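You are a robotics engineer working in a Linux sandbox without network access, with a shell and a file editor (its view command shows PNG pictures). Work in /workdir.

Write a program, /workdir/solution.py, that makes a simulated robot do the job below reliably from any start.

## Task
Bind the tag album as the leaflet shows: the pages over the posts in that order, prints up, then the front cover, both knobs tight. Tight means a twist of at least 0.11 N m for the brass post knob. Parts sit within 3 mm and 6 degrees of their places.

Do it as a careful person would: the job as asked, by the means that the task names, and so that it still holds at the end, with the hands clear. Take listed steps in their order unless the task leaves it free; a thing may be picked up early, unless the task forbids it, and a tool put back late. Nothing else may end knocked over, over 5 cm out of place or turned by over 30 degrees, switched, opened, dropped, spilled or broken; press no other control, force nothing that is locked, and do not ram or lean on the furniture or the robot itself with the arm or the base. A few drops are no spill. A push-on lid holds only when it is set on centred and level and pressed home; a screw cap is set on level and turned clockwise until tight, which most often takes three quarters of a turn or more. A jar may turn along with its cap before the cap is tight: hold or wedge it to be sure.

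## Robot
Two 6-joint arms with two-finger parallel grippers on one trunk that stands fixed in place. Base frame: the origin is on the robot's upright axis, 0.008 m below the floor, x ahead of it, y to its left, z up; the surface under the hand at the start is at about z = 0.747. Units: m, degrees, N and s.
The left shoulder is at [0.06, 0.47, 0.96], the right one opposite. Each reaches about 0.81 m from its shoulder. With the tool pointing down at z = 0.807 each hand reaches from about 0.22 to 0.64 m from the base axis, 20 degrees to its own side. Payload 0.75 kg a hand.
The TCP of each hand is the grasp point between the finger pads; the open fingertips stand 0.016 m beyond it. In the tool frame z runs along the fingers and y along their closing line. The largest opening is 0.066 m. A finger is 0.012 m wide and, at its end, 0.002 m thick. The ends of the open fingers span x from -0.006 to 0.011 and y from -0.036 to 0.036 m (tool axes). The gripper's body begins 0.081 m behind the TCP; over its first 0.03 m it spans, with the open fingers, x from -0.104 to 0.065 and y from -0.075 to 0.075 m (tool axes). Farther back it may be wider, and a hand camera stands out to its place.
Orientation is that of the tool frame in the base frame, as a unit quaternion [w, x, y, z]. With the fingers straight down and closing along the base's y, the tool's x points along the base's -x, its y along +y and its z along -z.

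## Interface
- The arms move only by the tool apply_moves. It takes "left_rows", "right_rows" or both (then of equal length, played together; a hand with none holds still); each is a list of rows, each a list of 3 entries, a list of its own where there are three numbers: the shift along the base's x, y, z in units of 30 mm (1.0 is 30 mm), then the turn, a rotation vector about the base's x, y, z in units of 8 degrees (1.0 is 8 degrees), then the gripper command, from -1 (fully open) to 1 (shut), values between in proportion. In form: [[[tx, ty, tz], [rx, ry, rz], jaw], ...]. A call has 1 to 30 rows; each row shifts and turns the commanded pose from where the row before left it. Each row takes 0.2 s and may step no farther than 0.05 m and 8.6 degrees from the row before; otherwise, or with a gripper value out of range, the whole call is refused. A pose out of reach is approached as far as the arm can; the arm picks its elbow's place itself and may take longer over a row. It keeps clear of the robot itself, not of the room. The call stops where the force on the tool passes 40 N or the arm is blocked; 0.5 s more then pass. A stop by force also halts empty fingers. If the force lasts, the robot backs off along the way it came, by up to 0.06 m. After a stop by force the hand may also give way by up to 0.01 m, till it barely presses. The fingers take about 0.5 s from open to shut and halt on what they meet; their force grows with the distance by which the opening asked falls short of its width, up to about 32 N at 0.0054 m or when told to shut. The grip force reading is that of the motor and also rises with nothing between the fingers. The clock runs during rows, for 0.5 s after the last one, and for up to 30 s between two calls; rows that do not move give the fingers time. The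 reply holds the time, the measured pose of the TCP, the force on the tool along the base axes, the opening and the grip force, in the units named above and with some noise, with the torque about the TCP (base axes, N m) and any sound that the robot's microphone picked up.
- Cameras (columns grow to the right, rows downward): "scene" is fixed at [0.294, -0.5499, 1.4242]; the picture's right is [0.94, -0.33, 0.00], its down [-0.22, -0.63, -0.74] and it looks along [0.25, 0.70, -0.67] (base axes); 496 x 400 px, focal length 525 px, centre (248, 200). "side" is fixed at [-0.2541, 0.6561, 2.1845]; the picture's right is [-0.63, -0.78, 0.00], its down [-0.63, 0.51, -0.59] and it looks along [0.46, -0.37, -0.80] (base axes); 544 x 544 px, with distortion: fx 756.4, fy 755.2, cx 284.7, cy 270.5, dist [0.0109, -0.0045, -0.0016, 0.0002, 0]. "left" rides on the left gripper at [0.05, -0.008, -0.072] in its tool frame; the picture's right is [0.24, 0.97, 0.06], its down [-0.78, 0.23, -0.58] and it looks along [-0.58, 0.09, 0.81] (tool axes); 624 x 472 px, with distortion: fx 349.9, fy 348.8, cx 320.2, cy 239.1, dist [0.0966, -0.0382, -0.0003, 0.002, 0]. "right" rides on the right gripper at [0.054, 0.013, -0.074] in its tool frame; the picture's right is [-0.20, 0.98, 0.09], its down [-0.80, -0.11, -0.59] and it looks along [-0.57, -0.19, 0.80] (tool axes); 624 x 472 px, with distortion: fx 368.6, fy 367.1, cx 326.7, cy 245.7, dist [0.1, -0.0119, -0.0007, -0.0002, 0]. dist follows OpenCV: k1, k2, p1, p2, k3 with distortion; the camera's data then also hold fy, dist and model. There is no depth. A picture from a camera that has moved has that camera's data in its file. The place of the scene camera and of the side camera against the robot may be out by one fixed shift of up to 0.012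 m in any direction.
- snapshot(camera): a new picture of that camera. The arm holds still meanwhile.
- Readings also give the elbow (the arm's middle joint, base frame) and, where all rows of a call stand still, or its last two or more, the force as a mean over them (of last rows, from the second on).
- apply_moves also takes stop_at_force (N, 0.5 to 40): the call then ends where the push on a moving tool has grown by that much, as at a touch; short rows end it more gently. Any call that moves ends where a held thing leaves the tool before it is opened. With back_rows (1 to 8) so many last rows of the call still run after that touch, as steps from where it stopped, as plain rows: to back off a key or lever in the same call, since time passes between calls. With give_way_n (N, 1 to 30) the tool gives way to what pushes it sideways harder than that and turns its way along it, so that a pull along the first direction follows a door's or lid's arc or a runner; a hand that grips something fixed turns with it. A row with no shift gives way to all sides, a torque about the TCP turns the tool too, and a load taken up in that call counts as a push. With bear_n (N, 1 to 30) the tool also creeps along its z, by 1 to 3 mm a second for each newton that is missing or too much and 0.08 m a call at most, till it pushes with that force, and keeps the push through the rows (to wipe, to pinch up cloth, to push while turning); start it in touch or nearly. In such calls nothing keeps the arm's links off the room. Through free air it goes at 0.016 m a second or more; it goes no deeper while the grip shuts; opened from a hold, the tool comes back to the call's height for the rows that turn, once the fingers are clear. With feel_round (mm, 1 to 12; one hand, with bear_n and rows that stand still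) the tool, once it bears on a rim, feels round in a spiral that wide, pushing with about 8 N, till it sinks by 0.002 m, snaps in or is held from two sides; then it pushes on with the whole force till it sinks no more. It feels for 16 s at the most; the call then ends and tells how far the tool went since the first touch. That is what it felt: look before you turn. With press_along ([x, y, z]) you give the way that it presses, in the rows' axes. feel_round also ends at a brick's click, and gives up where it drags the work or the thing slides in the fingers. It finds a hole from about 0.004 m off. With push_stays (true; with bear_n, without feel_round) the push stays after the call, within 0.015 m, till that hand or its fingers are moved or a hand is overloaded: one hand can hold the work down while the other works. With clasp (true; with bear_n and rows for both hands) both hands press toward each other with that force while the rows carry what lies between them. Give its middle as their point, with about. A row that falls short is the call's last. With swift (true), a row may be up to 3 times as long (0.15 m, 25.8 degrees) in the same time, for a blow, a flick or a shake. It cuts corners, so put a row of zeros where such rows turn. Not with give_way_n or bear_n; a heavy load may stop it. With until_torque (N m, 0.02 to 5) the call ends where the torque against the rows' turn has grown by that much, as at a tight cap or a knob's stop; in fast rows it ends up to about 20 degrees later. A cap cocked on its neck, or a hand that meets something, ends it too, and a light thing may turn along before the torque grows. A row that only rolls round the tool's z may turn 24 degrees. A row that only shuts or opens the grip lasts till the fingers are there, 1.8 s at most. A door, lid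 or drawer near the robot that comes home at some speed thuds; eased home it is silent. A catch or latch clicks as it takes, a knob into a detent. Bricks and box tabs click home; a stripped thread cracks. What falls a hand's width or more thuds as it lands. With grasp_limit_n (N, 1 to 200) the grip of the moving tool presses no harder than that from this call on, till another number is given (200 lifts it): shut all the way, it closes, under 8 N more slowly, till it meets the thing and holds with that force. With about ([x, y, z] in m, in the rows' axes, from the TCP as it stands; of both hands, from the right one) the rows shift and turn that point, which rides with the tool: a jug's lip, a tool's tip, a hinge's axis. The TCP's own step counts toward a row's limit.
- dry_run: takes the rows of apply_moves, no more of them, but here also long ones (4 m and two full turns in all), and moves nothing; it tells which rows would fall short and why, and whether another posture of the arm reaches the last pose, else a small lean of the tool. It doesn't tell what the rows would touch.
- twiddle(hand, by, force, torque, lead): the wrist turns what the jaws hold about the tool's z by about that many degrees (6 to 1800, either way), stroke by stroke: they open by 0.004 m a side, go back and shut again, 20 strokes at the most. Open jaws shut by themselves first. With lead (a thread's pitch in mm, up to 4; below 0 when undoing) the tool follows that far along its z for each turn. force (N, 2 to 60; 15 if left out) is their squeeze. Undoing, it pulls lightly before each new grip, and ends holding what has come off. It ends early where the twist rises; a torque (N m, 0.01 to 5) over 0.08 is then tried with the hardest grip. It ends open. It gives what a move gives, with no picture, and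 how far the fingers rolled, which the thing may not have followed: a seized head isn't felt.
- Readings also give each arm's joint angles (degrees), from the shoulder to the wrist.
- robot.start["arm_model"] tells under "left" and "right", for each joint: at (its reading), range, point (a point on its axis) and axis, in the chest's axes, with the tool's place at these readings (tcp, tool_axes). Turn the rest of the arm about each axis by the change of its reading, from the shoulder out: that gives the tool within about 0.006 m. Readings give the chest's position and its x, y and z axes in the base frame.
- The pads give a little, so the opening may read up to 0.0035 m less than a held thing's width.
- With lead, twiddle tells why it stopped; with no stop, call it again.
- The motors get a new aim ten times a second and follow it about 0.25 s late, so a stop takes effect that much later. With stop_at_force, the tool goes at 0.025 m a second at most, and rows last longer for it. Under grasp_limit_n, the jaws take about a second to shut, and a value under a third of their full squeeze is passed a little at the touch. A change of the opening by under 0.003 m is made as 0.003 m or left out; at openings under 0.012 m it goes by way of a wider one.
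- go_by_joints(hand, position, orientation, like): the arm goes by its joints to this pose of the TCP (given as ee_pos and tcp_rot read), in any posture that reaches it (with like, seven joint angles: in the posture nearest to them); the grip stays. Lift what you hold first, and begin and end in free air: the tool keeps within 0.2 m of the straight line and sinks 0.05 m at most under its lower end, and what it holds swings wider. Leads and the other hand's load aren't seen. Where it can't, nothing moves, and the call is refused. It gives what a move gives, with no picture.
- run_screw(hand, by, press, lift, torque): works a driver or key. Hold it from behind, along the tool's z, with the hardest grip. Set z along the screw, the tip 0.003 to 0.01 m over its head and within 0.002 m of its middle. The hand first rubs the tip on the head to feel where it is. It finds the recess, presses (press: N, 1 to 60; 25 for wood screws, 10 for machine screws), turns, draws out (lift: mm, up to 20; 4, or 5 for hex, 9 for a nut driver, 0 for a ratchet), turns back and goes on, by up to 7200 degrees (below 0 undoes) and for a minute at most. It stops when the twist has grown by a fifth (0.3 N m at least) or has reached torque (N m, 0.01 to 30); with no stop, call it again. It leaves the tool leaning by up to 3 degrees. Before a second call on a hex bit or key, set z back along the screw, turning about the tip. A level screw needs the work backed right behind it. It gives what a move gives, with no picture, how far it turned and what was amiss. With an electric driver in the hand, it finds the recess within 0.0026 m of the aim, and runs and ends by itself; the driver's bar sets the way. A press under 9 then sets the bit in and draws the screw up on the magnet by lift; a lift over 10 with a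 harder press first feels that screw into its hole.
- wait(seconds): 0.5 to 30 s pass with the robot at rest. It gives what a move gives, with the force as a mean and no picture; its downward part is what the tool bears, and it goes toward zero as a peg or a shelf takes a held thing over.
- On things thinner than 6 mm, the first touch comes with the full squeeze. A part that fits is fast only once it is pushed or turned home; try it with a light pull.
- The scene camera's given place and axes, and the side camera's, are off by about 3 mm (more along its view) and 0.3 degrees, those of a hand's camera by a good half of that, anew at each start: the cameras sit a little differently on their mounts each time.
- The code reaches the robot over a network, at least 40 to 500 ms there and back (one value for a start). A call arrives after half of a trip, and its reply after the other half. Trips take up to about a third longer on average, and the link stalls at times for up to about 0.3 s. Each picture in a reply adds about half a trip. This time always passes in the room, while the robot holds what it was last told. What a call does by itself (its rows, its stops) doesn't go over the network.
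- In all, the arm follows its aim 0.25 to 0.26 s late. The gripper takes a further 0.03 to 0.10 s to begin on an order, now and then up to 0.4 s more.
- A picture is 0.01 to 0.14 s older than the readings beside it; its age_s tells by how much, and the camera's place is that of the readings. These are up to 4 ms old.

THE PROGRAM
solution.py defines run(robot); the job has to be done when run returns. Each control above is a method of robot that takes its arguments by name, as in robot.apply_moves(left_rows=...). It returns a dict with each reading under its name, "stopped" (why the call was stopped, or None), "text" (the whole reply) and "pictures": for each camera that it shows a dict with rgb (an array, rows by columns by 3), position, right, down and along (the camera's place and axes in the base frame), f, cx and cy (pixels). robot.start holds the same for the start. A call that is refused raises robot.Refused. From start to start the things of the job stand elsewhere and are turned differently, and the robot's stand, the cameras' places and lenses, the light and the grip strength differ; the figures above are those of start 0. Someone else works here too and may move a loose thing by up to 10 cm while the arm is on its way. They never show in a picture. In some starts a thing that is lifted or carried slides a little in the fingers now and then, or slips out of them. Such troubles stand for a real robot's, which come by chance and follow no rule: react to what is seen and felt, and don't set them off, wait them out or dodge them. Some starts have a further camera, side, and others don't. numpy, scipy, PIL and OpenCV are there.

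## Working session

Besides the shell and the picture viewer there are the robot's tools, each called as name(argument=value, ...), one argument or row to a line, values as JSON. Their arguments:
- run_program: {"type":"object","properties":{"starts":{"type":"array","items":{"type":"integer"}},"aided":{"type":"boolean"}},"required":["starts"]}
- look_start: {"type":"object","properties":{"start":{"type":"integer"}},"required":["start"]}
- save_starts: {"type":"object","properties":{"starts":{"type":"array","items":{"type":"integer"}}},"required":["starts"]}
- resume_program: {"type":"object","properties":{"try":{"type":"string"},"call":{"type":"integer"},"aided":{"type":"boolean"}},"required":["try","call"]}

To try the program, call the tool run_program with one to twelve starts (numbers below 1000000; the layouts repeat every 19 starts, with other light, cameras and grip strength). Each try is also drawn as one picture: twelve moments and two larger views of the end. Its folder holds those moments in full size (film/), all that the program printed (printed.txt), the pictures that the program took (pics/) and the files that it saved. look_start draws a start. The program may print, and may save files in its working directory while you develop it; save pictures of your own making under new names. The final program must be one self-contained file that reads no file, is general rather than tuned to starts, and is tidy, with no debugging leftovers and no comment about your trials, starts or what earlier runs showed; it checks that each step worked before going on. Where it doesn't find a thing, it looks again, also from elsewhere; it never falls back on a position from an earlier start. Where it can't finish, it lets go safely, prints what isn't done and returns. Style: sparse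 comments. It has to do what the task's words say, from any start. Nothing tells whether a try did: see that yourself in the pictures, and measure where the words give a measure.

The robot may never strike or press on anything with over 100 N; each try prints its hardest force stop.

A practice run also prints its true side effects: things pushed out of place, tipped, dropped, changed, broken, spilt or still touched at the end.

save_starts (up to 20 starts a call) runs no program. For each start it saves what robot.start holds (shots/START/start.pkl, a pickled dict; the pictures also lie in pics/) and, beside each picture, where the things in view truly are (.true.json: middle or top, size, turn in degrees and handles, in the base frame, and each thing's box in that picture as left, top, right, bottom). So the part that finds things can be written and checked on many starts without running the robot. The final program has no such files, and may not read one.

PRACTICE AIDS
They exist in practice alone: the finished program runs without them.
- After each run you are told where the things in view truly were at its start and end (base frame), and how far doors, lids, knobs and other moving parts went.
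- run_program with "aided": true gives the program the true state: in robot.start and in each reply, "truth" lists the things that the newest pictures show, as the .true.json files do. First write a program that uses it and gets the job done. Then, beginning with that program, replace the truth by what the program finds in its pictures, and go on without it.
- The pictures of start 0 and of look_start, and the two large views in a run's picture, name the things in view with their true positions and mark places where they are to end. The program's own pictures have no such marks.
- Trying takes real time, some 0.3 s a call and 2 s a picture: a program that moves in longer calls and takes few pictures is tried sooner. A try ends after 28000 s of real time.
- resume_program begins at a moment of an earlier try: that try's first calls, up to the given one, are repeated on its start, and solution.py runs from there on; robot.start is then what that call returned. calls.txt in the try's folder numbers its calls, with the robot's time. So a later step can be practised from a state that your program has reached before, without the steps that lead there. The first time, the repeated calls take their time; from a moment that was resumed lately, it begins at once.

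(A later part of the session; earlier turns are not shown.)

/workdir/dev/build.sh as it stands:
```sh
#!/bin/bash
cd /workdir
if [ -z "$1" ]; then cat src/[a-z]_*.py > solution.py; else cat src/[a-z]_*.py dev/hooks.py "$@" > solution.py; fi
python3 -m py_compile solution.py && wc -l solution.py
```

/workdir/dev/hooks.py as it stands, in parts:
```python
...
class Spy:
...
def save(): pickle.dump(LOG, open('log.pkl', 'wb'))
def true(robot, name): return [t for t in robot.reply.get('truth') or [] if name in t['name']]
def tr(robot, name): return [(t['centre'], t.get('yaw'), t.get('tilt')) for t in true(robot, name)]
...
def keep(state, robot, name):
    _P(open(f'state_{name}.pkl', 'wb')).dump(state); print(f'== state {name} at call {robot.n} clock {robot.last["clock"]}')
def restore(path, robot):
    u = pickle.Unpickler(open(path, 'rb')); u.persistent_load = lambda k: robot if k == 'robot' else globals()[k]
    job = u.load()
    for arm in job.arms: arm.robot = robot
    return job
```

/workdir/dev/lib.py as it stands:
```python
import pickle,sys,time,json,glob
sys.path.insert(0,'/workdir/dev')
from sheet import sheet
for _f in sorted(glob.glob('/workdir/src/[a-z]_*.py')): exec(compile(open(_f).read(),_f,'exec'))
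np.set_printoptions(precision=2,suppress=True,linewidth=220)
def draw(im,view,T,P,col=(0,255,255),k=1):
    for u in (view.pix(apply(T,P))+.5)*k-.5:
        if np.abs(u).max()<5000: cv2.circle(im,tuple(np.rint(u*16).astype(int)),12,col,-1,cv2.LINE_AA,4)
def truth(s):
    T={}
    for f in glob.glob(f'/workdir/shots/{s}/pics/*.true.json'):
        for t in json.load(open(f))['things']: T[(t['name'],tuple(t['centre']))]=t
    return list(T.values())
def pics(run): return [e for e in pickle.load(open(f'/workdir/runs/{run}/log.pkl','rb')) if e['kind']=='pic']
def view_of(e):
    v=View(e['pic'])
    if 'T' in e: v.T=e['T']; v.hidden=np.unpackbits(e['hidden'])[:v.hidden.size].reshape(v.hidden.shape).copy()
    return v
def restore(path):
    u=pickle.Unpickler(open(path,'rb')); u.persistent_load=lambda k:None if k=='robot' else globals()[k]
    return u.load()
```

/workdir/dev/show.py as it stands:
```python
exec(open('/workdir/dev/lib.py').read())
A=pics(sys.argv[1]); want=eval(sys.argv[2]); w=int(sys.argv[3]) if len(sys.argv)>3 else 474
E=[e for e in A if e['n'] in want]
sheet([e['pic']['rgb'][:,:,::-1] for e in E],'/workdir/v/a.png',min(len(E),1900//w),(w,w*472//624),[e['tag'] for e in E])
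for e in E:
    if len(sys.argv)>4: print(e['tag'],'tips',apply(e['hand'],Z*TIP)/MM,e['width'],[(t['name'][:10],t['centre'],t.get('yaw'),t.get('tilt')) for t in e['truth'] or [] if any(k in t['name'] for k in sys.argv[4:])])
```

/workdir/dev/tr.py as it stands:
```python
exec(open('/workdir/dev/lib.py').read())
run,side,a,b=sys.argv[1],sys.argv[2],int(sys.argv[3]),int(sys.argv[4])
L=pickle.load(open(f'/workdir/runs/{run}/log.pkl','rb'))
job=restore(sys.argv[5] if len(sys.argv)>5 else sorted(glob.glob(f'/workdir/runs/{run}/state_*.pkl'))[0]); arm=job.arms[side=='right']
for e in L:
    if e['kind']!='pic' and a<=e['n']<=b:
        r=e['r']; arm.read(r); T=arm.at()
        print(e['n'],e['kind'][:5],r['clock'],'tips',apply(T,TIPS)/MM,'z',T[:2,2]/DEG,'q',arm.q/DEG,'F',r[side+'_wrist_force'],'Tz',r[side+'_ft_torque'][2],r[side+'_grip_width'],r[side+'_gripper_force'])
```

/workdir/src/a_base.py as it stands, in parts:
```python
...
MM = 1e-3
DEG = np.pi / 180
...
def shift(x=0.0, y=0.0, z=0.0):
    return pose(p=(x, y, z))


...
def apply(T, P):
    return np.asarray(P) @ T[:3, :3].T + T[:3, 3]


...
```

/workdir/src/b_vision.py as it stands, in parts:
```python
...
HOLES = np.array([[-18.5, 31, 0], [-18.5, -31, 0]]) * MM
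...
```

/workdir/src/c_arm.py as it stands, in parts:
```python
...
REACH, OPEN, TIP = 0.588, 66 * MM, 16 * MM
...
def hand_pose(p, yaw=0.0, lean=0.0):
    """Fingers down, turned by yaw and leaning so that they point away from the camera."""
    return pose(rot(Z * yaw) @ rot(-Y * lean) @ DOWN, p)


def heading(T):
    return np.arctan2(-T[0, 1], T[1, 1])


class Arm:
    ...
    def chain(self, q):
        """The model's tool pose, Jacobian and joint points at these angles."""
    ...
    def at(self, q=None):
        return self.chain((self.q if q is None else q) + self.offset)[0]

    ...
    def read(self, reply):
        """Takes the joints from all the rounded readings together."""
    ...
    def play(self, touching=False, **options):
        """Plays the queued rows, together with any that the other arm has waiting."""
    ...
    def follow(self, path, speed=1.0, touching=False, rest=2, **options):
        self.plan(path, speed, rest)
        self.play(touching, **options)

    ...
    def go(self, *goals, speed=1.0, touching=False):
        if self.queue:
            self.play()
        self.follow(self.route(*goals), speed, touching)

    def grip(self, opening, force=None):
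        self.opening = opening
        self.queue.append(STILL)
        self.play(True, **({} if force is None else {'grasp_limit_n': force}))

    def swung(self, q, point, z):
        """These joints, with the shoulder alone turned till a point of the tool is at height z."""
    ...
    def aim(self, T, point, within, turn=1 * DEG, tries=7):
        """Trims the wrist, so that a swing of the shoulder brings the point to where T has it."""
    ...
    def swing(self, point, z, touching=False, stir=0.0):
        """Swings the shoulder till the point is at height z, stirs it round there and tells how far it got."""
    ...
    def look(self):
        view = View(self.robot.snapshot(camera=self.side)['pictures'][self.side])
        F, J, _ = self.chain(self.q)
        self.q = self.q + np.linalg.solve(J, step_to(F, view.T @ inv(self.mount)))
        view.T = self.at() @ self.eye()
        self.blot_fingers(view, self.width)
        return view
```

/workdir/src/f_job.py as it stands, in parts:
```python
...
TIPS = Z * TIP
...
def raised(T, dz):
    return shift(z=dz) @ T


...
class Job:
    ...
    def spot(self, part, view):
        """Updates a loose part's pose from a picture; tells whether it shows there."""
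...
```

resume_program(
  try="013_start14",
  call=254,
  aided=true,
)

```text
start 14: the program ran to its end; ended at 509 s after 26 calls; force stops 0; side effects: tj knob1 is still touched; picture: runs/014_start14/film.png
truly, at the start (base frame, m): album back cover middle [0.48, 0.092, 0.762], turned 95.0 degrees; blue album page middle [0.596, 0.339, 0.757], turned 102.0 degrees; yellow album page middle [0.611, 0.239, 0.757], turned 99.0 degrees; red album page middle [0.607, -0.16, 0.755], turned -69.0 degrees; green album page middle [0.461, 0.318, 0.757], turned -71.0 degrees; pink album page middle [0.456, -0.185, 0.755], turned -74.0 degrees; purple album page middle [0.443, -0.085, 0.755], turned 78.0 degrees; orange album page middle [0.475, 0.214, 0.757], turned 114.0 degrees; album front cover middle [0.588, -0.059, 0.756], turned 101.0 degrees; brass post knob middle [0.585, -0.26, 0.752], turned -171.0 degrees; brass post knob middle [0.505, -0.273, 0.752], turned 73.0 degrees; page board middle [0.531, 0.275, 0.746], turned -80.0 degrees; cover board middle [0.527, -0.153, 0.745], turned -81.0 degrees
truly, at the end (base frame, m): album back cover middle [0.306, -0.004, 0.762], turned 74.0 degrees; blue album page middle [0.301, -0.003, 0.744], turned 74.0 degrees; yellow album page middle [0.301, -0.004, 0.749], turned 74.0 degrees; red album page middle [0.301, -0.002, 0.753], turned 74.0 degrees; green album page middle [0.302, -0.004, 0.757], turned 74.0 degrees; pink album page middle [0.301, -0.002, 0.762], turned 74.0 degrees; purple album page middle [0.301, -0.002, 0.766], turned 74.0 degrees; orange album page middle [0.301, -0.004, 0.771], turned 74.0 degrees; album front cover middle [0.305, -0.004, 0.775], turned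 74.0 degrees; brass post knob middle [0.585, -0.26, 0.752], turned -171.0 degrees; brass post knob middle [0.271, -0.013, 0.79], turned -141.0 degrees; page board middle [0.531, 0.275, 0.746], turned -80.0 degrees; cover board middle [0.527, -0.153, 0.745], turned -81.0 degrees
 -171.0, 0, [0.745, 0.759]), ([0.505, -0.273, 0.752], 73.0, 0, [0.745, 0.759])]
True [56] 0.5833333333333334 -0.935577171794778 [ 499.8  -274.76  747.5 ] [([0.585, -0.26, 0.752], -171.0, 0, [0.745, 0.759]), ([0.505, -0.273, 0.752], 73.0, 0, [0.745, 0.759])]
   aim 260 calls 1 [-0.35 -0.25 -0.39]
True [82] 0.5694444444444444 -0.8703244560072955 [ 499.72 -274.94  747.35]
True [24] 0.5 -0.23367029109649948 [ 499.31 -275.    747.34]
True [ 500.22 -274.43  751.1 ]
   aim 263 calls 1 [-0.06 -0.62 -0.24]
before [ 0.61 -0.67 19.73]
held [-0.04  0.03 19.99] [  0.14  -0.45 -57.29] 0.0158
False [10] 0.4166666666666667 -0.21022158040724012 [-1.23 -0.43 20.06] [([0.585, -0.26, 0.752], -171.0, 0, [0.745, 0.759]), ([0.504, -0.273, 0.813], 74.0, 0, [0.806, 0.82])]
posts [36 13] 0.7777777777777778 [-0.17 -0.16 -0.21  0.    0.   -1.54]
posts [35 29] 0.6666666666666666 [-0.97  0.05  0.1  -0.   -0.   -0.68]
   aim 272 calls 0 [-0.24  0.2  -0.1 ]
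   aim 273 calls 0 [-0.18  0.42 -0.16]
z -2.281151022203276 [-1.5, -1.8, 3.7]
[([0.585, -0.26, 0.752], -171.0, 0, [0.745, 0.759]), ([0.27, -0.009, 0.793], 74.0, 0, [0.786, 0.8])] [([0.302, 0.009, 0.762], 91.0, 0)]
z -2.2600741002282154 [0.5, -1.4, 8.1]
[([0.585, -0.26, 0.752], -171.0, 0, [0.745, 0.759]), ([0.27, -0.008, 0.793], 74.0, 0, [0.786, 0.8])] [([0.302, 0.009, 0.761], 90.0, 0)]
== state set at call 278 clock 448.3
   !! 279 twiddle the grip shut on nothing ['fingers rolled: 229.0', 'strokes: 5', 'stopped: the grip shut on nothing']
clock: 509.0
left_ee_pos: [0.3613, 0.3279, 0.903]
left_tcp_rot: [0.003, -0.009, 1.0, -0.014]
left_wrist_force: [0.8, 0.3, 0.4]
left_mean force: [0.78, -0.07, 0.51]
left_ft_torque: [0.05, 0.15, 0.03]
left_grip_width: 0.0658
left_gripper_force: 0.2
left_joint angles: [24.4, 2.5, 0.0, 118.5, 1.6, 58.1, 24.6]
left_elbow: [0.1262, 0.44, 1.2572]
right_ee_pos: [0.2664, -0.0011, 0.8098]
right_tcp_rot: [0.023, -0.148, 0.989, -0.01]
right_wrist_force: [-0.9, 0.3, -0.3]
right_mean force: [0.19, 0.3, 0.55]
right_ft_torque: [0.04, -0.05, 0.02]
right_grip_width: 0.0
right_gripper_force: 17.8
right_joint angles: [67.3, 41.5, 0.0, 75.4, -3.2, 62.8, 51.7]
right_elbow: [0.154, -0.2449, 1.1448]
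chest position: [-0.0001, 0.0, 0.96]
chest axes: [[1.0, 0.0, 0.0], [0.0, 1.0, 0.0], [0.0, 0.0, 1.0]]
fingers rolled: 229.0
strokes: 5
stopped: the grip shut on nothing
[([0.585, -0.26, 0.752], -171.0, 0, [0.745, 0.759]), ([0.271, -0.013, 0.79], -141.0, 0, [0.783, 0.797])] [([0.306, -0.004, 0.762], 74.0, 0)] [ 1.4  -1.99  4.11]
```

```bash
cd /workdir && python3 dev/show.py 014_start14 "range(254,290)" 380; python3 dev/tr.py 014_start14 right 272 280
```

```text
272 apply 443.0 tips [267.09  -4.33 802.41] z [0.42 0.6 ] q [67.89 40.12 76.72 -4.08 60.39 62.41] F [4.1, 8.1, -2.1] Tz 0.0 0.0158 15.3
273 apply 444.6 tips [266.26  -6.3  796.36] z [0.12 0.08] q [67.86 40.7  76.91 -4.01 60.22 62.29] F [-0.8, -0.5, 1.7] Tz -0.02 0.0158 15.3
275 apply 446.5 tips [265.94  -7.58 789.99] z [-0.1  -0.31] q [67.82 41.38 76.99 -3.96 59.9  62.33] F [-1.5, -1.8, 3.7] Tz 0.03 0.0158 15.1
277 apply 448.3 tips [266.01  -7.46 790.01] z [-0.09 -0.29] q [67.82 41.38 76.98 -3.96 59.89 62.33] F [0.5, -1.4, 8.1] Tz -0.05 0.0158 15.3
279 twidd 509.0 tips [266.77  -9.47 796.17] z [-1.34 -1.3 ] q [67.34 41.54 75.39 -3.17 62.78 51.71] F [-0.9, 0.3, -0.3] Tz 0.02 0.0 17.8
```

View /workdir/v/a.png

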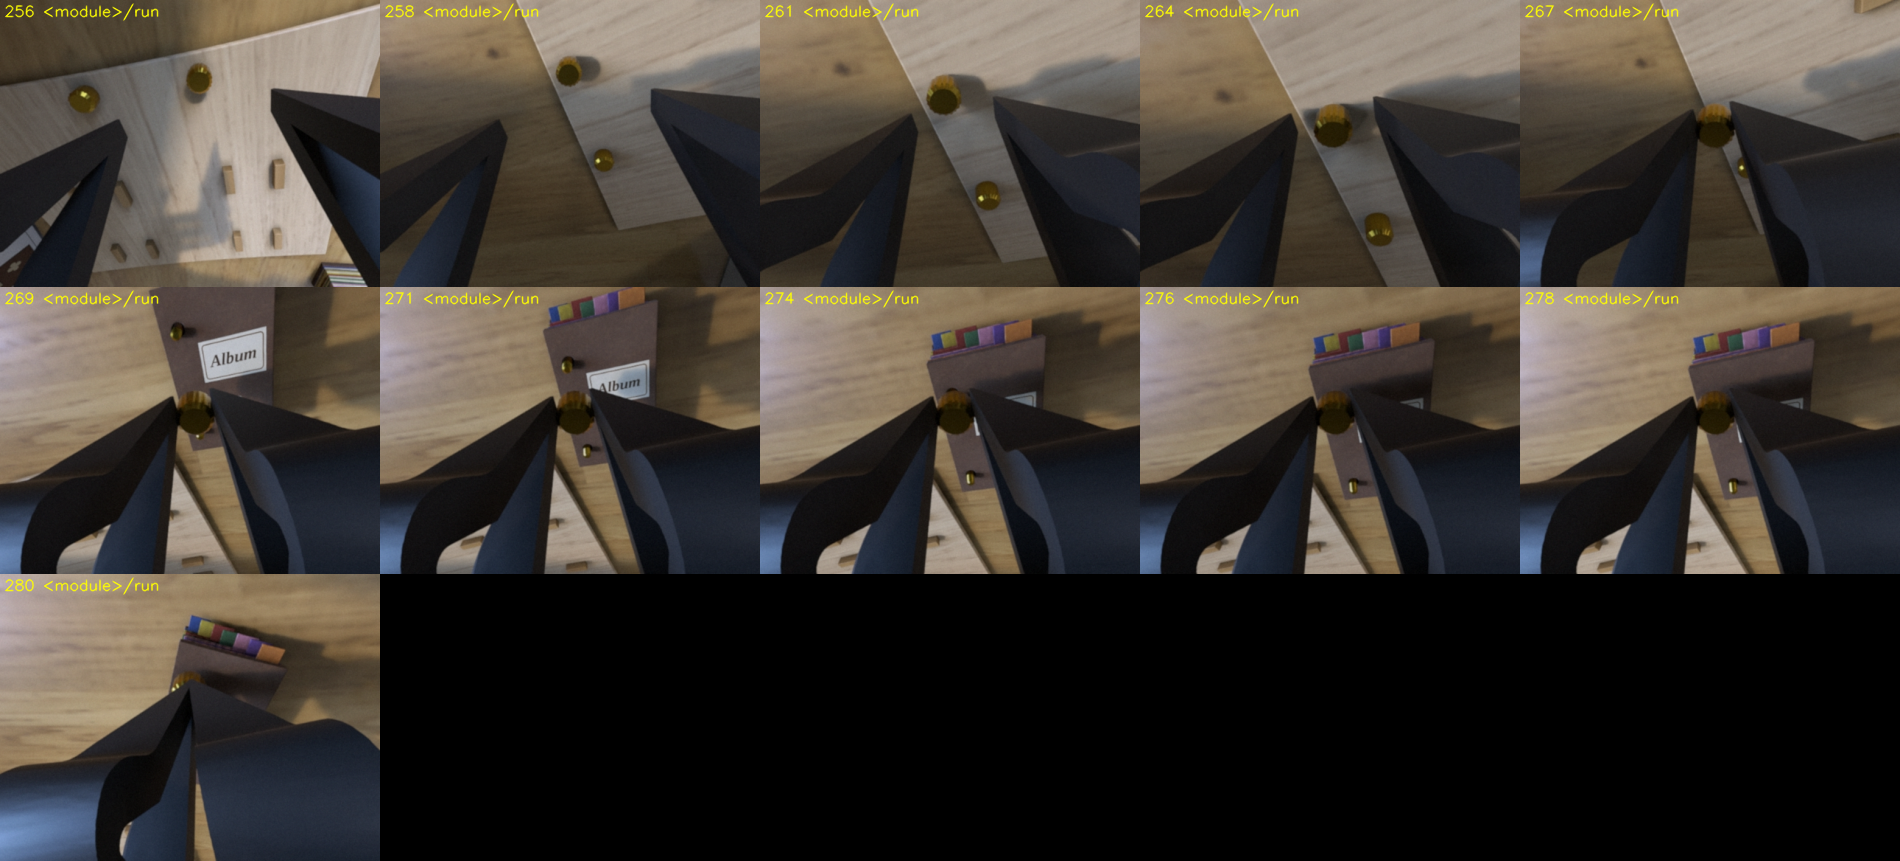

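```bash
cd /workdir && cat > dev/x5.py <<'E'
def tk(robot): return [(t['centre'], t.get('yaw'), t.get('tilt'), t.get('foot_top_z'), {k: v for k, v in t.items() if k not in ('name', 'centre', 'size', 'yaw', 'tilt', 'foot_top_z', 'box')}) for t in true(robot, 'knob') if t['centre'][0] < .4]
def run(robot):
    robot = Spy(robot); robot.n = 278
    try:
        job = restore('/workdir/runs/014_start14/state_set.pkl', robot); arm = job.arms[1]; s = job.scale
        F, J, _ = arm.chain(arm.q); way = np.sign(J[3:, 5] @ F[:3, 2]); print('way', way)
        def report():
            arm.look(); r = robot.last
            print(robot.n, 'q6 %.1f lag %.2f' % (arm.q[5] / DEG, (arm.command - arm.q)[5] / DEG), 'tips', (apply(arm.at(), TIPS) - job.post) / MM, r['right_wrist_force'], r['right_ft_torque'][2], arm.width, tk(robot), tr(robot, 'back'))
        def turn(to, press):
            q = arm.swung(arm.q, TIPS, apply(arm.at(), TIPS)[2] - press); goal = np.r_[q[:5], way * to * DEG]
            arm.follow(np.linspace(q, goal, int(abs(goal - q)[5] / (8 * DEG)) + 2), touching=True); report()
        report()
        for stroke in range(3):
            for to in np.linspace(way * arm.q[5] / DEG, 150, 3 if stroke == 0 else 6)[1:]:
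                turn(to, 4 * MM)
            keep(job, robot, f's{stroke}')
            if stroke == 2: break
            turn(150, 0)
            arm.grip(30 * MM); turn(-150, 0); arm.grip(0, 16); report()
    finally:
        save()
E
dev/build.sh dev/x5.py
```

```text
1252 solution.py
```

resume_program(
  try="014_start14",
  call=278,
  aided=true,
)

```text
start 14: the program ran to its end; ended at 517 s after 41 calls; force stops 0; side effects: tj knob1 is still touched; picture: runs/015_start14/film.png
truly, at the start (base frame, m): album back cover middle [0.48, 0.092, 0.762], turned 95.0 degrees; blue album page middle [0.596, 0.339, 0.757], turned 102.0 degrees; yellow album page middle [0.611, 0.239, 0.757], turned 99.0 degrees; red album page middle [0.607, -0.16, 0.755], turned -69.0 degrees; green album page middle [0.461, 0.318, 0.757], turned -71.0 degrees; pink album page middle [0.456, -0.185, 0.755], turned -74.0 degrees; purple album page middle [0.443, -0.085, 0.755], turned 78.0 degrees; orange album page middle [0.475, 0.214, 0.757], turned 114.0 degrees; album front cover middle [0.588, -0.059, 0.756], turned 101.0 degrees; brass post knob middle [0.585, -0.26, 0.752], turned -171.0 degrees; brass post knob middle [0.505, -0.273, 0.752], turned 73.0 degrees; page board middle [0.531, 0.275, 0.746], turned -80.0 degrees; cover board middle [0.527, -0.153, 0.745], turned -81.0 degrees
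truly, at the end (base frame, m): album back cover middle [0.301, 0.007, 0.761], turned 88.0 degrees; blue album page middle [0.296, 0.007, 0.744], turned 87.0 degrees; yellow album page middle [0.297, 0.007, 0.748], turned 87.0 degrees; red album page middle [0.296, 0.008, 0.753], turned 88.0 degrees; green album page middle [0.298, 0.007, 0.757], turned 87.0 degrees; pink album page middle [0.297, 0.008, 0.762], turned 88.0 degrees; purple album page middle [0.296, 0.008, 0.766], turned 88.0 degrees; orange album page middle [0.296, 0.007, 0.77], turned 88.0 degrees; album front cover middle [0.3, 0.008, 0.775], turned 88.0 degrees; brass post knob middle [0.585, -0.26, 0.752], turned -171.0 degrees; brass post knob middle [0.27, -0.01, 0.789], turned 108.0 degrees; page board middle [0.531, 0.275, 0.746], turned -80.0 degrees; cover board middle [0.527, -0.153, 0.745], turned -81.0 degrees
 0.02 0.0299 [([0.27, -0.011, 0.79], -13.0, 0, [0.783, 0.797], {})] [([0.301, 0.007, 0.762], 90.0, 0)]
291 q6 -150.0 lag -0.18 tips [ 0.41 -2.28 -1.46] [0.3, 0.4, -0.1] 0.01 0.0158 [([0.27, -0.011, 0.79], -13.0, 0, [0.783, 0.797], {})] [([0.301, 0.008, 0.762], 90.0, 0)]
293 q6 -90.0 lag 0.14 tips [ 0.44 -2.01 -2.26] [-1.9, -2.8, 7.1] 0.03 0.0158 [([0.27, -0.01, 0.79], -73.0, 0, [0.783, 0.797], {})] [([0.301, 0.008, 0.761], 89.0, 0)]
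295 q6 -30.1 lag 0.21 tips [ 0.39 -1.65 -2.42] [-2.2, -5.1, 5.4] 0.03 0.0158 [([0.27, -0.01, 0.79], -132.0, 0, [0.783, 0.797], {})] [([0.301, 0.008, 0.762], 89.0, 0)]
297 q6 30.1 lag 0.03 tips [ 0.34 -1.75 -2.54] [-1.7, -5.0, 6.1] 0.05 0.0158 [([0.27, -0.01, 0.79], 168.0, 0, [0.783, 0.797], {})] [([0.301, 0.008, 0.761], 89.0, 0)]
299 q6 89.9 lag 0.19 tips [ 0.39 -1.73 -2.71] [0.6, 1.0, 4.4] 0.01 0.0158 [([0.27, -0.01, 0.79], 108.0, 0, [0.783, 0.797], {})] [([0.301, 0.008, 0.762], 89.0, 0)]
301 q6 149.9 lag 0.17 tips [ 0.2  -1.75 -2.77] [-0.3, -1.6, 7.1] 0.02 0.0158 [([0.27, -0.01, 0.789], 48.0, 0, [0.782, 0.796], {})] [([0.301, 0.007, 0.761], 89.0, 0)]
== state s1 at call 301 clock 485.6
303 q6 150.2 lag -0.04 tips [ 0.3  -1.77 -2.77] [2.0, 5.1, 3.6] 0.01 0.0158 [([0.27, -0.01, 0.789], 48.0, 0, [0.783, 0.796], {})] [([0.301, 0.007, 0.761], 89.0, 0)]
307 q6 -149.7 lag -0.46 tips [ 0.25 -1.3  -3.03] [0.5, -0.2, 0.0] -0.05 0.0298 [([0.27, -0.01, 0.79], 48.0, 0, [0.783, 0.797], {})] [([0.301, 0.007, 0.762], 89.0, 0)]
309 q6 -150.2 lag 0.00 tips [ 0.54 -1.8  -3.2 ] [2.8, 6.0, -0.2] -0.03 0.0158 [([0.27, -0.01, 0.79], 48.0, 0, [0.783, 0.796], {})] [([0.301, 0.007, 0.762], 89.0, 0)]
311 q6 -90.2 lag 0.15 tips [ 0.16 -1.61 -3.35] [0.0, -0.7, 6.0] 0.06 0.0158 [([0.27, -0.01, 0.789], -12.0, 0, [0.782, 0.796], {})] [([0.301, 0.008, 0.762], 89.0, 0)]
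313 q6 -30.1 lag 0.06 tips [ 0.18 -1.19 -3.71] [-2.6, -4.3, 8.0] 0.0 0.0158 [([0.27, -0.01, 0.789], -72.0, 0, [0.782, 0.796], {})] [([0.301, 0.008, 0.761], 88.0, 0)]
315 q6 29.8 lag 0.19 tips [ 0.   -1.41 -3.97] [-2.9, -6.1, 6.1] 0.02 0.0158 [([0.27, -0.01, 0.789], -132.0, 0, [0.782, 0.796], {})] [([0.301, 0.008, 0.761], 88.0, 0)]
317 q6 89.9 lag 0.20 tips [ 0.01 -1.53 -4.3 ] [-1.5, -3.2, 4.8] 0.03 0.0158 [([0.27, -0.01, 0.789], 168.0, 0, [0.782, 0.796], {})] [([0.301, 0.007, 0.762], 88.0, 0)]
319 q6 149.9 lag 0.26 tips [-0.35 -1.81 -4.57] [-1.2, -4.2, 7.3] 0.08 0.0158 [([0.27, -0.01, 0.789], 108.0, 0, [0.782, 0.796], {})] [([0.301, 0.007, 0.761], 88.0, 0)]
== state s2 at call 319 clock 517.0
```

```bash
cd /workdir && head -8 runs/015_start14/printed.txt | cut -c1-220; python3 - <<'E'
p='dev/x5.py'; s=open(p).read()
s=s.replace('robot.n = 278','robot.n = 319').replace('014_start14/state_set','015_start14/state_s2')
a=s.index("        report()\n        for stroke"); b=s.index("    finally")
s=s[:a]+'''        for stroke in range(3, 9):
            turn(150, 0)
            arm.grip(30 * MM); turn(-150, 0); arm.grip(0, 16)
            keep(job, robot, f's{stroke}')
            for to in (0, 150): turn(to, 4 * MM)
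            if abs(tr(robot, 'back')[0][1] - 88) > 15: break
'''+s[b:]
s=s.replace("touching=True); report()","touching=True); press and report()").replace(", {k: v for k, v in t.items() if k not in ('name', 'centre', 'size', 'yaw', 'tilt', 'foot_top_z', 'box')}","")
open(p,'w').write(s)
E
dev/build.sh dev/x5.py
```

```text
way 1.0
279 q6 62.4 lag -0.08 tips [-0.48  0.33  1.67] [0.8, 0.1, 6.8] -0.03 0.0158 [([0.27, -0.008, 0.793], 74.0, 0, [0.786, 0.8], {})] [([0.302, 0.009, 0.761], 90.0, 0)]
281 q6 106.3 lag 0.03 tips [ 0.12 -0.87 -1.31] [0.6, 2.3, 6.3] 0.01 0.0158 [([0.271, -0.01, 0.79], 30.0, 0, [0.783, 0.797], {})] [([0.301, 0.008, 0.761], 90.0, 0)]
283 q6 149.8 lag 0.28 tips [ 0.4  -1.37 -1.47] [-1.6, -3.9, 4.6] 0.02 0.0158 [([0.27, -0.011, 0.79], -13.0, 0, [0.783, 0.797], {})] [([0.301, 0.007, 0.762], 90.0, 0)]
== state s0 at call 283 clock 454.4
285 q6 149.9 lag 0.19 tips [ 0.48 -1.38 -1.47] [0.6, 2.6, 2.2] 0.01 0.0158 [([0.27, -0.011, 0.79], -13.0, 0, [0.783, 0.797], {})] [([0.301, 0.007, 0.762], 90.0, 0)]
289 q6 -150.0 lag -0.18 tips [ 0.41 -2.18 -1.46] [0.8, 2.8, -0.9] 0.02 0.0299 [([0.27, -0.011, 0.79], -13.0, 0, [0.783, 0.797], {})] [([0.301, 0.007, 0.762], 90.0, 0)]
291 q6 -150.0 lag -0.18 tips [ 0.41 -2.28 -1.46] [0.3, 0.4, -0.1] 0.01 0.0158 [([0.27, -0.011, 0.79], -13.0, 0, [0.783, 0.797], {})] [([0.301, 0.008, 0.762], 90.0, 0)]
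1250 solution.py
```

resume_program(
  try="015_start14",
  call=319,
  aided=true,
)

```text
start 14: the program ran to its end; ended at 642 s after 45 calls; force stops 0; side effects: the hand isn't clear of tj red; picture: runs/016_start14/film.png
truly, at the start (base frame, m): album back cover middle [0.48, 0.092, 0.762], turned 95.0 degrees; blue album page middle [0.596, 0.339, 0.757], turned 102.0 degrees; yellow album page middle [0.611, 0.239, 0.757], turned 99.0 degrees; red album page middle [0.607, -0.16, 0.755], turned -69.0 degrees; green album page middle [0.461, 0.318, 0.757], turned -71.0 degrees; pink album page middle [0.456, -0.185, 0.755], turned -74.0 degrees; purple album page middle [0.443, -0.085, 0.755], turned 78.0 degrees; orange album page middle [0.475, 0.214, 0.757], turned 114.0 degrees; album front cover middle [0.588, -0.059, 0.756], turned 101.0 degrees; brass post knob middle [0.585, -0.26, 0.752], turned -171.0 degrees; brass post knob middle [0.505, -0.273, 0.752], turned 73.0 degrees; page board middle [0.531, 0.275, 0.746], turned -80.0 degrees; cover board middle [0.527, -0.153, 0.745], turned -81.0 degrees
truly, at the end (base frame, m): album back cover middle [0.271, 0.037, 0.762], turned 111.0 degrees; blue album page middle [0.267, 0.035, 0.744], turned 110.0 degrees; yellow album page middle [0.267, 0.035, 0.749], turned 110.0 degrees; red album page middle [0.267, 0.036, 0.753], turned 111.0 degrees; green album page middle [0.268, 0.035, 0.758], turned 110.0 degrees; pink album page middle [0.267, 0.036, 0.762], turned 112.0 degrees; purple album page middle [0.267, 0.036, 0.766], turned 112.0 degrees; orange album page middle [0.268, 0.035, 0.771], turned 112.0 degrees; album front cover middle [0.271,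 0.036, 0.776], turned 111.0 degrees; brass post knob middle [0.585, -0.26, 0.752], turned -171.0 degrees; brass post knob middle [0.249, 0.009, 0.786], turned 48.0 degrees; page board middle [0.531, 0.275, 0.746], turned -80.0 degrees; cover board middle [0.527, -0.153, 0.745], turned -81.0 degrees
way 1.0
== state s3 at call 324 clock 531.2
326 q6 -0.4 lag 0.57 tips [ 0.15 -1.3  -5.86] [-2.2, -4.6, 5.3] 0.08 0.0158 [([0.27, -0.01, 0.788], -42.0, 0, [0.782, 0.795])] [([0.301, 0.007, 0.761], 88.0, 0)]
328 q6 149.7 lag 0.40 tips [ 0.24 -1.38 -6.28] [-1.9, -3.9, 4.9] 0.05 0.0158 [([0.27, -0.01, 0.788], 168.0, 0, [0.781, 0.795])] [([0.301, 0.007, 0.762], 88.0, 0)]
== state s4 at call 333 clock 556.0
335 q6 -0.3 lag 0.37 tips [ 0.14 -0.59 -7.39] [-2.4, -5.6, 6.6] 0.08 0.0157 [([0.27, -0.009, 0.788], 18.0, 0, [0.781, 0.795])] [([0.302, 0.008, 0.761], 87.0, 0)]
337 q6 149.8 lag 0.28 tips [ 0.23 -0.44 -7.79] [-1.2, 0.3, 6.8] 0.02 0.0157 [([0.27, -0.009, 0.788], -132.0, 0, [0.781, 0.794])] [([0.302, 0.007, 0.761], 87.0, 0)]
== state s5 at call 342 clock 580.7
344 q6 -0.1 lag 0.26 tips [ 0.4  -0.63 -9.05] [-2.1, -3.6, 4.2] 0.07 0.0157 [([0.27, -0.009, 0.787], 78.0, 0, [0.78, 0.794])] [([0.302, 0.008, 0.762], 87.0, 0)]
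346 q6 149.7 lag 0.45 tips [ 0.1  -0.54 -9.91] [-1.2, -0.5, 4.2] 0.05 0.0157 [([0.27, -0.009, 0.787], -71.0, 0, [0.78, 0.794])] [([0.302, 0.007, 0.762], 86.0, 0)]
== state s6 at call 351 clock 605.9
353 q6 -0.6 lag 0.75 tips [  4.25  -0.92 -11.15] [-1.1, -3.4, 5.5] 0.15 0.0158 [([0.272, -0.014, 0.787], 166.0, 0, [0.78, 0.794])] [([0.302, 0.004, 0.762], 90.0, 0)]
355 q6 149.9 lag 0.24 tips [  1.87  -0.12 -11.12] [-1.4, 1.1, 9.3] 0.04 0.0158 [([0.271, -0.003, 0.786], 18.0, 0, [0.779, 0.793])] [([0.305, 0.01, 0.761], 82.0, 0)]
== state s7 at call 360 clock 631.1
362 q6 0.0 lag 0.08 tips [  2.19  -2.41 -17.87] [-1.2, -2.6, 1.0] 0.06 0.0 [([0.249, 0.009, 0.786], 48.0, 0, [0.779, 0.793])] [([0.271, 0.037, 0.762], 111.0, 0)]
364 q6 150.0 lag 0.09 tips [  1.7   -5.94 -24.12] [-0.3, 1.5, 2.8] 0.04 0.0 [([0.249, 0.009, 0.786], 48.0, 0, [0.779, 0.793])] [([0.271, 0.037, 0.762], 111.0, 0)]
```

```bash
cd /workdir && python3 dev/show.py 014_start14 "range(262,279)" 380 knob | sed 's/(.brass post., .0.585[^)]*), //' ; cat > dev/x5.py <<'E'
def tk(robot): return [(t['centre'], t.get('yaw'), t.get('tilt')) for t in true(robot, 'knob') if t['centre'][0] < .4]
def run(robot):
    robot = Spy(robot); robot.n = 342
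    try:
        job = restore('/workdir/runs/016_start14/state_s5.pkl', robot); arm = job.arms[1]; s = job.scale
        def report():
            arm.look(); r = robot.last
            print(robot.n, 'q6 %.1f lag %.2f' % (arm.q[5] / DEG, (arm.command - arm.q)[5] / DEG), 'tips', (apply(arm.at(), TIPS) - job.post) / MM, r['right_wrist_force'][2], r['right_ft_torque'][2], arm.width, tk(robot), tr(robot, 'back'))
        def turn(to, press, step=8, **o):
            q = arm.swung(arm.q, TIPS, apply(arm.at(), TIPS)[2] - press); goal = np.r_[q[:5], to * DEG]
            try: arm.follow([q] + list(np.linspace(q, goal, int(abs(goal - q)[5] / (step * DEG)) + 2)), touching=arm.opening == 0, **o)
            except Halted: return True
        for stroke in range(5):
            arm.grip(30 * MM); turn(-150, apply(arm.at(), TIPS)[2] - job.post[2] + 4.5 * MM); report(); arm.grip(0, 20)
            keep(job, robot, f's{stroke}')
            stopped = turn(150, 4 * MM, until_torque=0.08); report()
            if stopped or abs(tr(robot, 'back')[0][1] - 88) > 15: break
        keep(job, robot, 'seated')
        for i in range(8):
            turn(arm.q[5] / DEG + 8, 7 * MM, 4); report()
    finally:
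        save()
E
dev/build.sh dev/x5.py
```

```text
264 <module>/run tips [ 499.92 -274.31  751.06] 0.0357 [('brass post', [0.505, -0.273, 0.752], 73.0, 0)]
267 <module>/run tips [ 498.49 -274.54  812.16] 0.0158 [('brass post', [0.504, -0.273, 0.813], 74.0, 0)]
269 <module>/run tips [295.47  -4.64 810.11] 0.0158 [('brass post', [0.299, -0.006, 0.813], 74.0, 0)]
271 <module>/run tips [278.8   -6.34 810.52] 0.0158 [('brass post', [0.282, -0.007, 0.813], 74.0, 0)]
274 <module>/run tips [266.67  -6.37 796.17] 0.0158 [('brass post', [0.27, -0.007, 0.799], 74.0, 1)]
276 <module>/run tips [266.22  -7.69 789.77] 0.0158 [('brass post', [0.27, -0.009, 0.793], 74.0, 0)]
278 <module>/run tips [266.27  -7.52 789.68] 0.0158 [('brass post', [0.27, -0.008, 0.793], 74.0, 0)]
1252 solution.py
```

resume_program(
  try="016_start14",
  call=342,
  aided=true,
)

```text
start 14: the program ran to its end; ended at 711 s after 55 calls; force stops 0; side effects: tj front is still touched; picture: runs/017_start14/film.png
truly, at the start (base frame, m): album back cover middle [0.48, 0.092, 0.762], turned 95.0 degrees; blue album page middle [0.596, 0.339, 0.757], turned 102.0 degrees; yellow album page middle [0.611, 0.239, 0.757], turned 99.0 degrees; red album page middle [0.607, -0.16, 0.755], turned -69.0 degrees; green album page middle [0.461, 0.318, 0.757], turned -71.0 degrees; pink album page middle [0.456, -0.185, 0.755], turned -74.0 degrees; purple album page middle [0.443, -0.085, 0.755], turned 78.0 degrees; orange album page middle [0.475, 0.214, 0.757], turned 114.0 degrees; album front cover middle [0.588, -0.059, 0.756], turned 101.0 degrees; brass post knob middle [0.585, -0.26, 0.752], turned -171.0 degrees; brass post knob middle [0.505, -0.273, 0.752], turned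 73.0 degrees; page board middle [0.531, 0.275, 0.746], turned -80.0 degrees; cover board middle [0.527, -0.153, 0.745], turned -81.0 degrees
truly, at the end (base frame, m): album back cover middle [0.265, 0.029, 0.761], turned 156.0 degrees; blue album page middle [0.263, 0.025, 0.744], turned 155.0 degrees; yellow album page middle [0.264, 0.025, 0.749], turned 154.0 degrees; red album page middle [0.263, 0.025, 0.753], turned 156.0 degrees; green album page middle [0.264, 0.026, 0.757], turned 155.0 degrees; pink album page middle [0.263, 0.025, 0.762], turned 156.0 degrees; purple album page middle [0.263, 0.025, 0.766], turned 156.0 degrees; orange album page middle [0.264, 0.025, 0.771], turned 155.0 degrees; album front cover middle [0.265, 0.029, 0.776], turned 155.0 degrees; brass post knob middle [0.585, -0.26, 0.752], turned -171.0 degrees; brass post knob middle [0.269, -0.007, 0.785], turned 158.0 degrees; page board middle [0.531, 0.275, 0.746], turned -80.0 degrees; cover board middle [0.527, -0.153, 0.745], turned -81.0 degrees
2 tips [ 3.18  5.79 -2.61] -2.2 -0.03 0.0298 [([0.273, -0.005, 0.786], -11.0, 0)] [([0.305, 0.009, 0.762], 83.0, 0)]
== state s2 at call 362 clock 631.9
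365 q6 150.0 lag -0.24 tips [ 3.25  7.04 -4.46] 3.4 -0.02 0.0158 [([0.273, -0.002, 0.786], 49.0, 0)] [([0.306, 0.011, 0.762], 80.0, 0)]
369 q6 -149.6 lag -0.93 tips [ 3.29  8.72 -3.8 ] -3.0 -0.03 0.0298 [([0.273, -0.002, 0.786], 49.0, 0)] [([0.306, 0.011, 0.762], 81.0, 0)]
== state s3 at call 370 clock 656.7
373 q6 149.9 lag -0.23 tips [ 3.05  9.86 -6.2 ] 2.7 0.07 0.0158 [([0.273, 0.001, 0.785], 109.0, 1)] [([0.307, 0.012, 0.762], 77.0, 1)]
377 q6 -149.5 lag -1.11 tips [ 2.93 11.49 -3.22] -3.0 -0.02 0.0298 [([0.273, 0.001, 0.785], 110.0, 0)] [([0.307, 0.012, 0.761], 78.0, 0)]
== state s4 at call 378 clock 680.2
381 q6 149.6 lag -0.09 tips [ 4.84 13.57 -5.29] 2.5 0.05 0.0158 [([0.275, 0.004, 0.785], 177.0, 0)] [([0.26, 0.036, 0.761], 174.0, 0)]
== state seated at call 381 clock 692.1
383 q6 157.0 lag 0.18 tips [ 4.89 13.96 -6.06] 6.8 0.11 0.0162 [([0.274, 0.003, 0.785], 175.0, 0)] [([0.26, 0.036, 0.761], 173.0, 0)]
385 q6 164.4 lag 0.09 tips [ 5.52 14.54 -6.33] 6.5 0.06 0.0157 [([0.274, 0.003, 0.785], 175.0, 0)] [([0.26, 0.036, 0.761], 173.0, 0)]
387 q6 171.7 lag 0.19 tips [ 6.11 15.32 -6.56] 7.2 0.09 0.0157 [([0.274, 0.003, 0.785], 175.0, 0)] [([0.26, 0.036, 0.761], 173.0, 0)]
389 q6 174.8 lag 4.47 tips [ 6.53 15.51 -6.97] 9.5 0.1 0.0157 [([0.274, 0.003, 0.785], 175.0, 0)] [([0.26, 0.036, 0.761], 173.0, 0)]
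   !! 390 apply_moves stopped in row 6 (right hand): the held thing left the tool; the commanded pose is now the measured one ['stopped in row 6 (right hand): the held thing left the tool; the commanded pose is now the measured one']
391 q6 175.3 lag -0.58 tips [  8.38  15.21 -10.97] 1.9 -0.01 0.0 [([0.269, -0.007, 0.785], 158.0, 0)] [([0.265, 0.029, 0.762], 156.0, 0)]
   !! 392 apply_moves stopped in row 1 (right hand): the held thing left the tool; the commanded pose is now the measured one ['stopped in row 1 (right hand): the held thing left the tool; the commanded pose is now the measured one']
393 q6 175.3 lag -0.63 tips [  8.43  15.25 -11.1 ] 4.0 -0.06 0.0 [([0.269, -0.007, 0.785], 158.0, 0)] [([0.265, 0.029, 0.761], 156.0, 0)]
395 q6 175.2 lag 7.55 tips [  8.62  15.63 -11.12] 10.7 0.01 0.0 [([0.269, -0.007, 0.785], 158.0, 0)] [([0.265, 0.029, 0.761], 156.0, 0)]
397 q6 175.1 lag 7.65 tips [  9.66  15.77 -11.37] 11.7 0.02 0.0 [([0.269, -0.007, 0.785], 158.0, 0)] [([0.265, 0.029, 0.761], 156.0, 0)]
```

```bash
cd /workdir && head -8 runs/017_start14/printed.txt | cut -c1-200; python3 dev/show.py 017_start14 "range(342,386)" 380
```

```text
345 q6 -149.7 lag -0.45 tips [ 1.7   0.27 -2.62] -2.2 0.02 0.0298 [([0.27, -0.01, 0.788], -132.0, 0)] [([0.302, 0.007, 0.762], 87.0, 0)]
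== state s0 at call 346 clock 585.5
349 q6 150.2 lag -0.19 tips [ 2.4   1.56 -3.92] 4.1 0.01 0.0157 [([0.272, -0.009, 0.787], -72.0, 0)] [([0.304, 0.007, 0.762], 86.0, 0)]
353 q6 -150.0 lag -0.30 tips [ 2.85  2.44 -2.75] -2.3 -0.01 0.0298 [([0.272, -0.009, 0.787], -72.0, 0)] [([0.304, 0.007, 0.762], 86.0, 0)]
== state s1 at call 354 clock 608.8
357 q6 149.9 lag 0.14 tips [ 2.66  4.27 -4.6 ] 4.5 0.01 0.0158 [([0.273, -0.006, 0.786], -11.0, 1)] [([0.305, 0.009, 0.762], 83.0, 1)]
361 q6 -149.4 lag -0.82 tips [ 3.18  5.79 -2.61] -2.2 -0.03 0.0298 [([0.273, -0.005, 0.786], -11.0, 0)] [([0.305, 0.009, 0.762], 83.0, 0)]
== state s2 at call 362 clock 631.9
```

View /workdir/v/a.png

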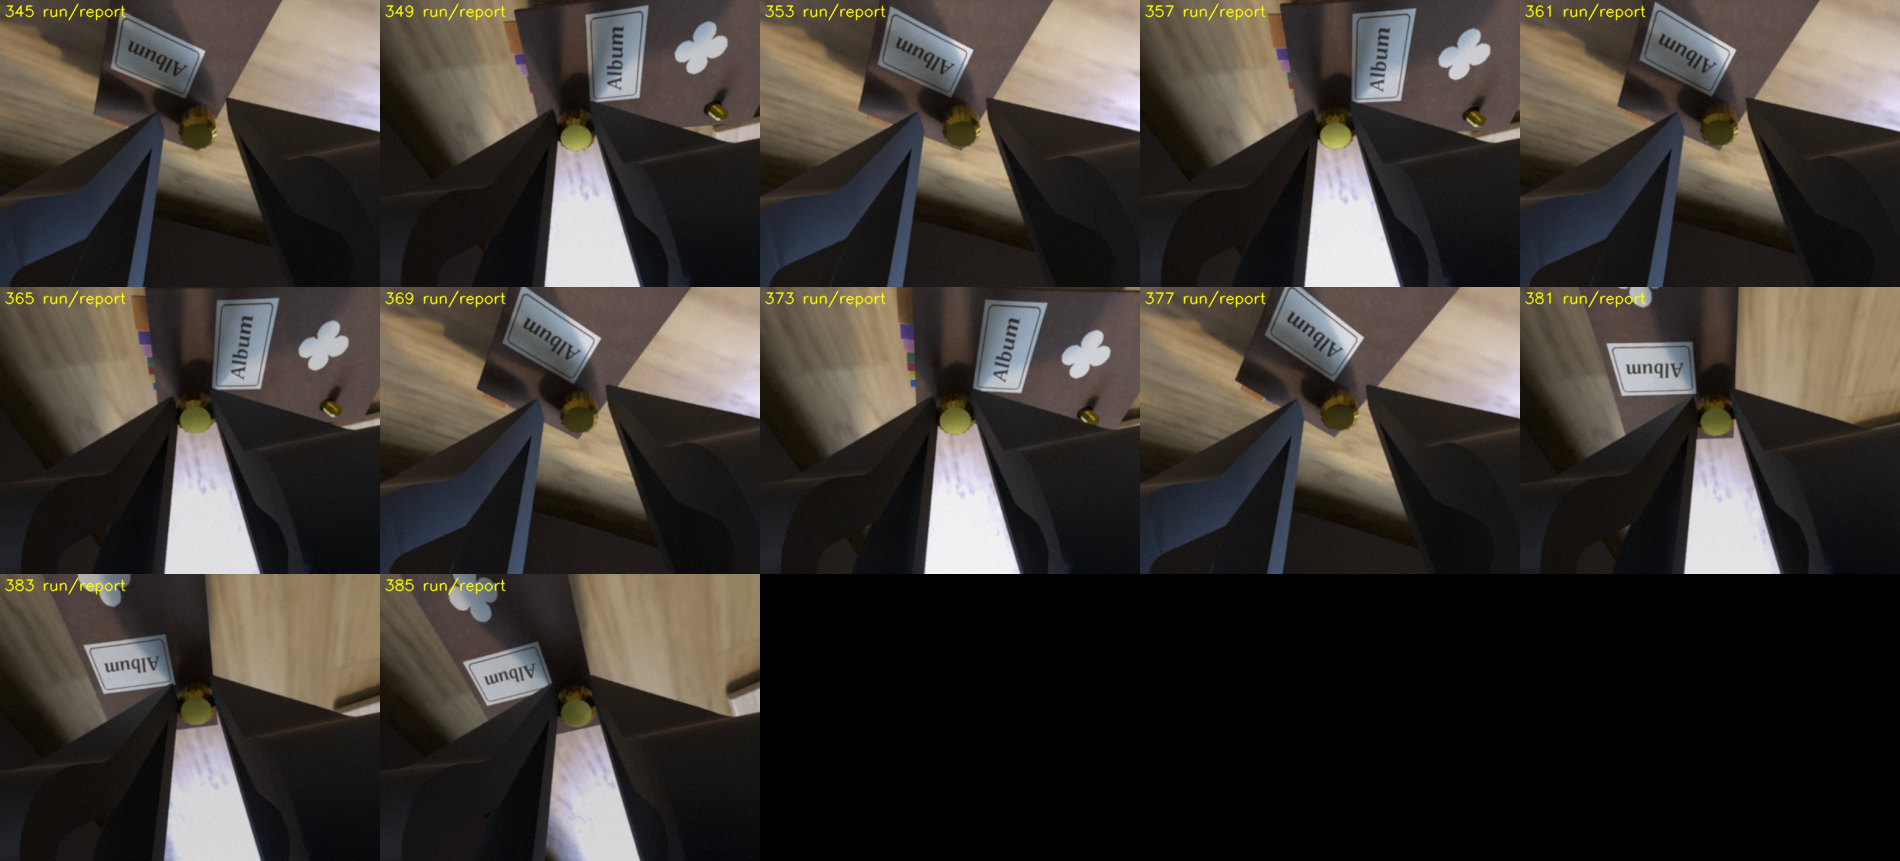

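```bash
cd /workdir && cat > dev/x5.py <<'E'
def tk(robot): return [(t['centre'], t.get('yaw')) for t in true(robot, 'knob') if t['centre'][0] < .4]
def run(robot):
    robot = Spy(robot); robot.n = 378
    try:
        job = restore('/workdir/runs/017_start14/state_s4.pkl', robot); arm = job.arms[1]; s = job.scale
        def report(ref=0):
            q6 = arm.q[5]; v = arm.look(); r = robot.last
            print(robot.n, 'q6 %.1f lag %.2f %.2f' % (arm.q[5] / DEG, (arm.command[5] - q6) / DEG - ref, (arm.command - arm.q)[5] / DEG - ref), 'tips', (apply(arm.at(), TIPS) - job.post) / MM, r['right_wrist_force'][2], r['right_ft_torque'][2], arm.width, r['right_gripper_force'], tk(robot), tr(robot, 'back')[0][1])
            return v
        def raw(deg, n):
            arm.command[5] += deg * n * DEG
            z = arm.chain(arm.command)[0][:3, 2]
            arm.queue = [[[0, 0, 0], (z * deg / 8).tolist()]] * n; arm.play(True)
        for press in (5, 8, 11):
            arm.grip(40 * MM)
            arm.follow(np.linspace(arm.q, np.r_[arm.q[:5], -155 * DEG], 5))
            job.front.T = raised(job.album.T, .035); print(job.spot(job.front, arm.look())); job.post = apply(job.front.T, HOLES[0] * s)
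            T = hand_pose(job.post + Z * 6 * MM, heading(arm.at())) @ shift(z=-TIP)
            arm.go(raised(T, 8 * MM)); arm.aim(T, TIPS, .7 * MM); arm.swing(TIPS, job.post[2] + 6 * MM); arm.aim(T, TIPS, .7 * MM)
            raw(4, 2); report(); ref = (arm.command - arm.q)[5] / DEG
            arm.grip(0, 200)
            arm.queue = [[[0, 0, -press / 30], [0, 0, 0]]]; arm.play(True); report(ref)
            for i in range(5):
                raw(4, 3); report(ref)
            arm.queue = [[[0, 0, (press + 8) / 30], [0, 0, 0]]]; arm.play(True); arm.grip(40 * MM); report(ref)
            arm.queue = [[[0, 0, -8 / 30], [0, 0, 0]]]; arm.play(True)
    finally:
        save()
E
dev/build.sh dev/x5.py
```

```text
1258 solution.py
```

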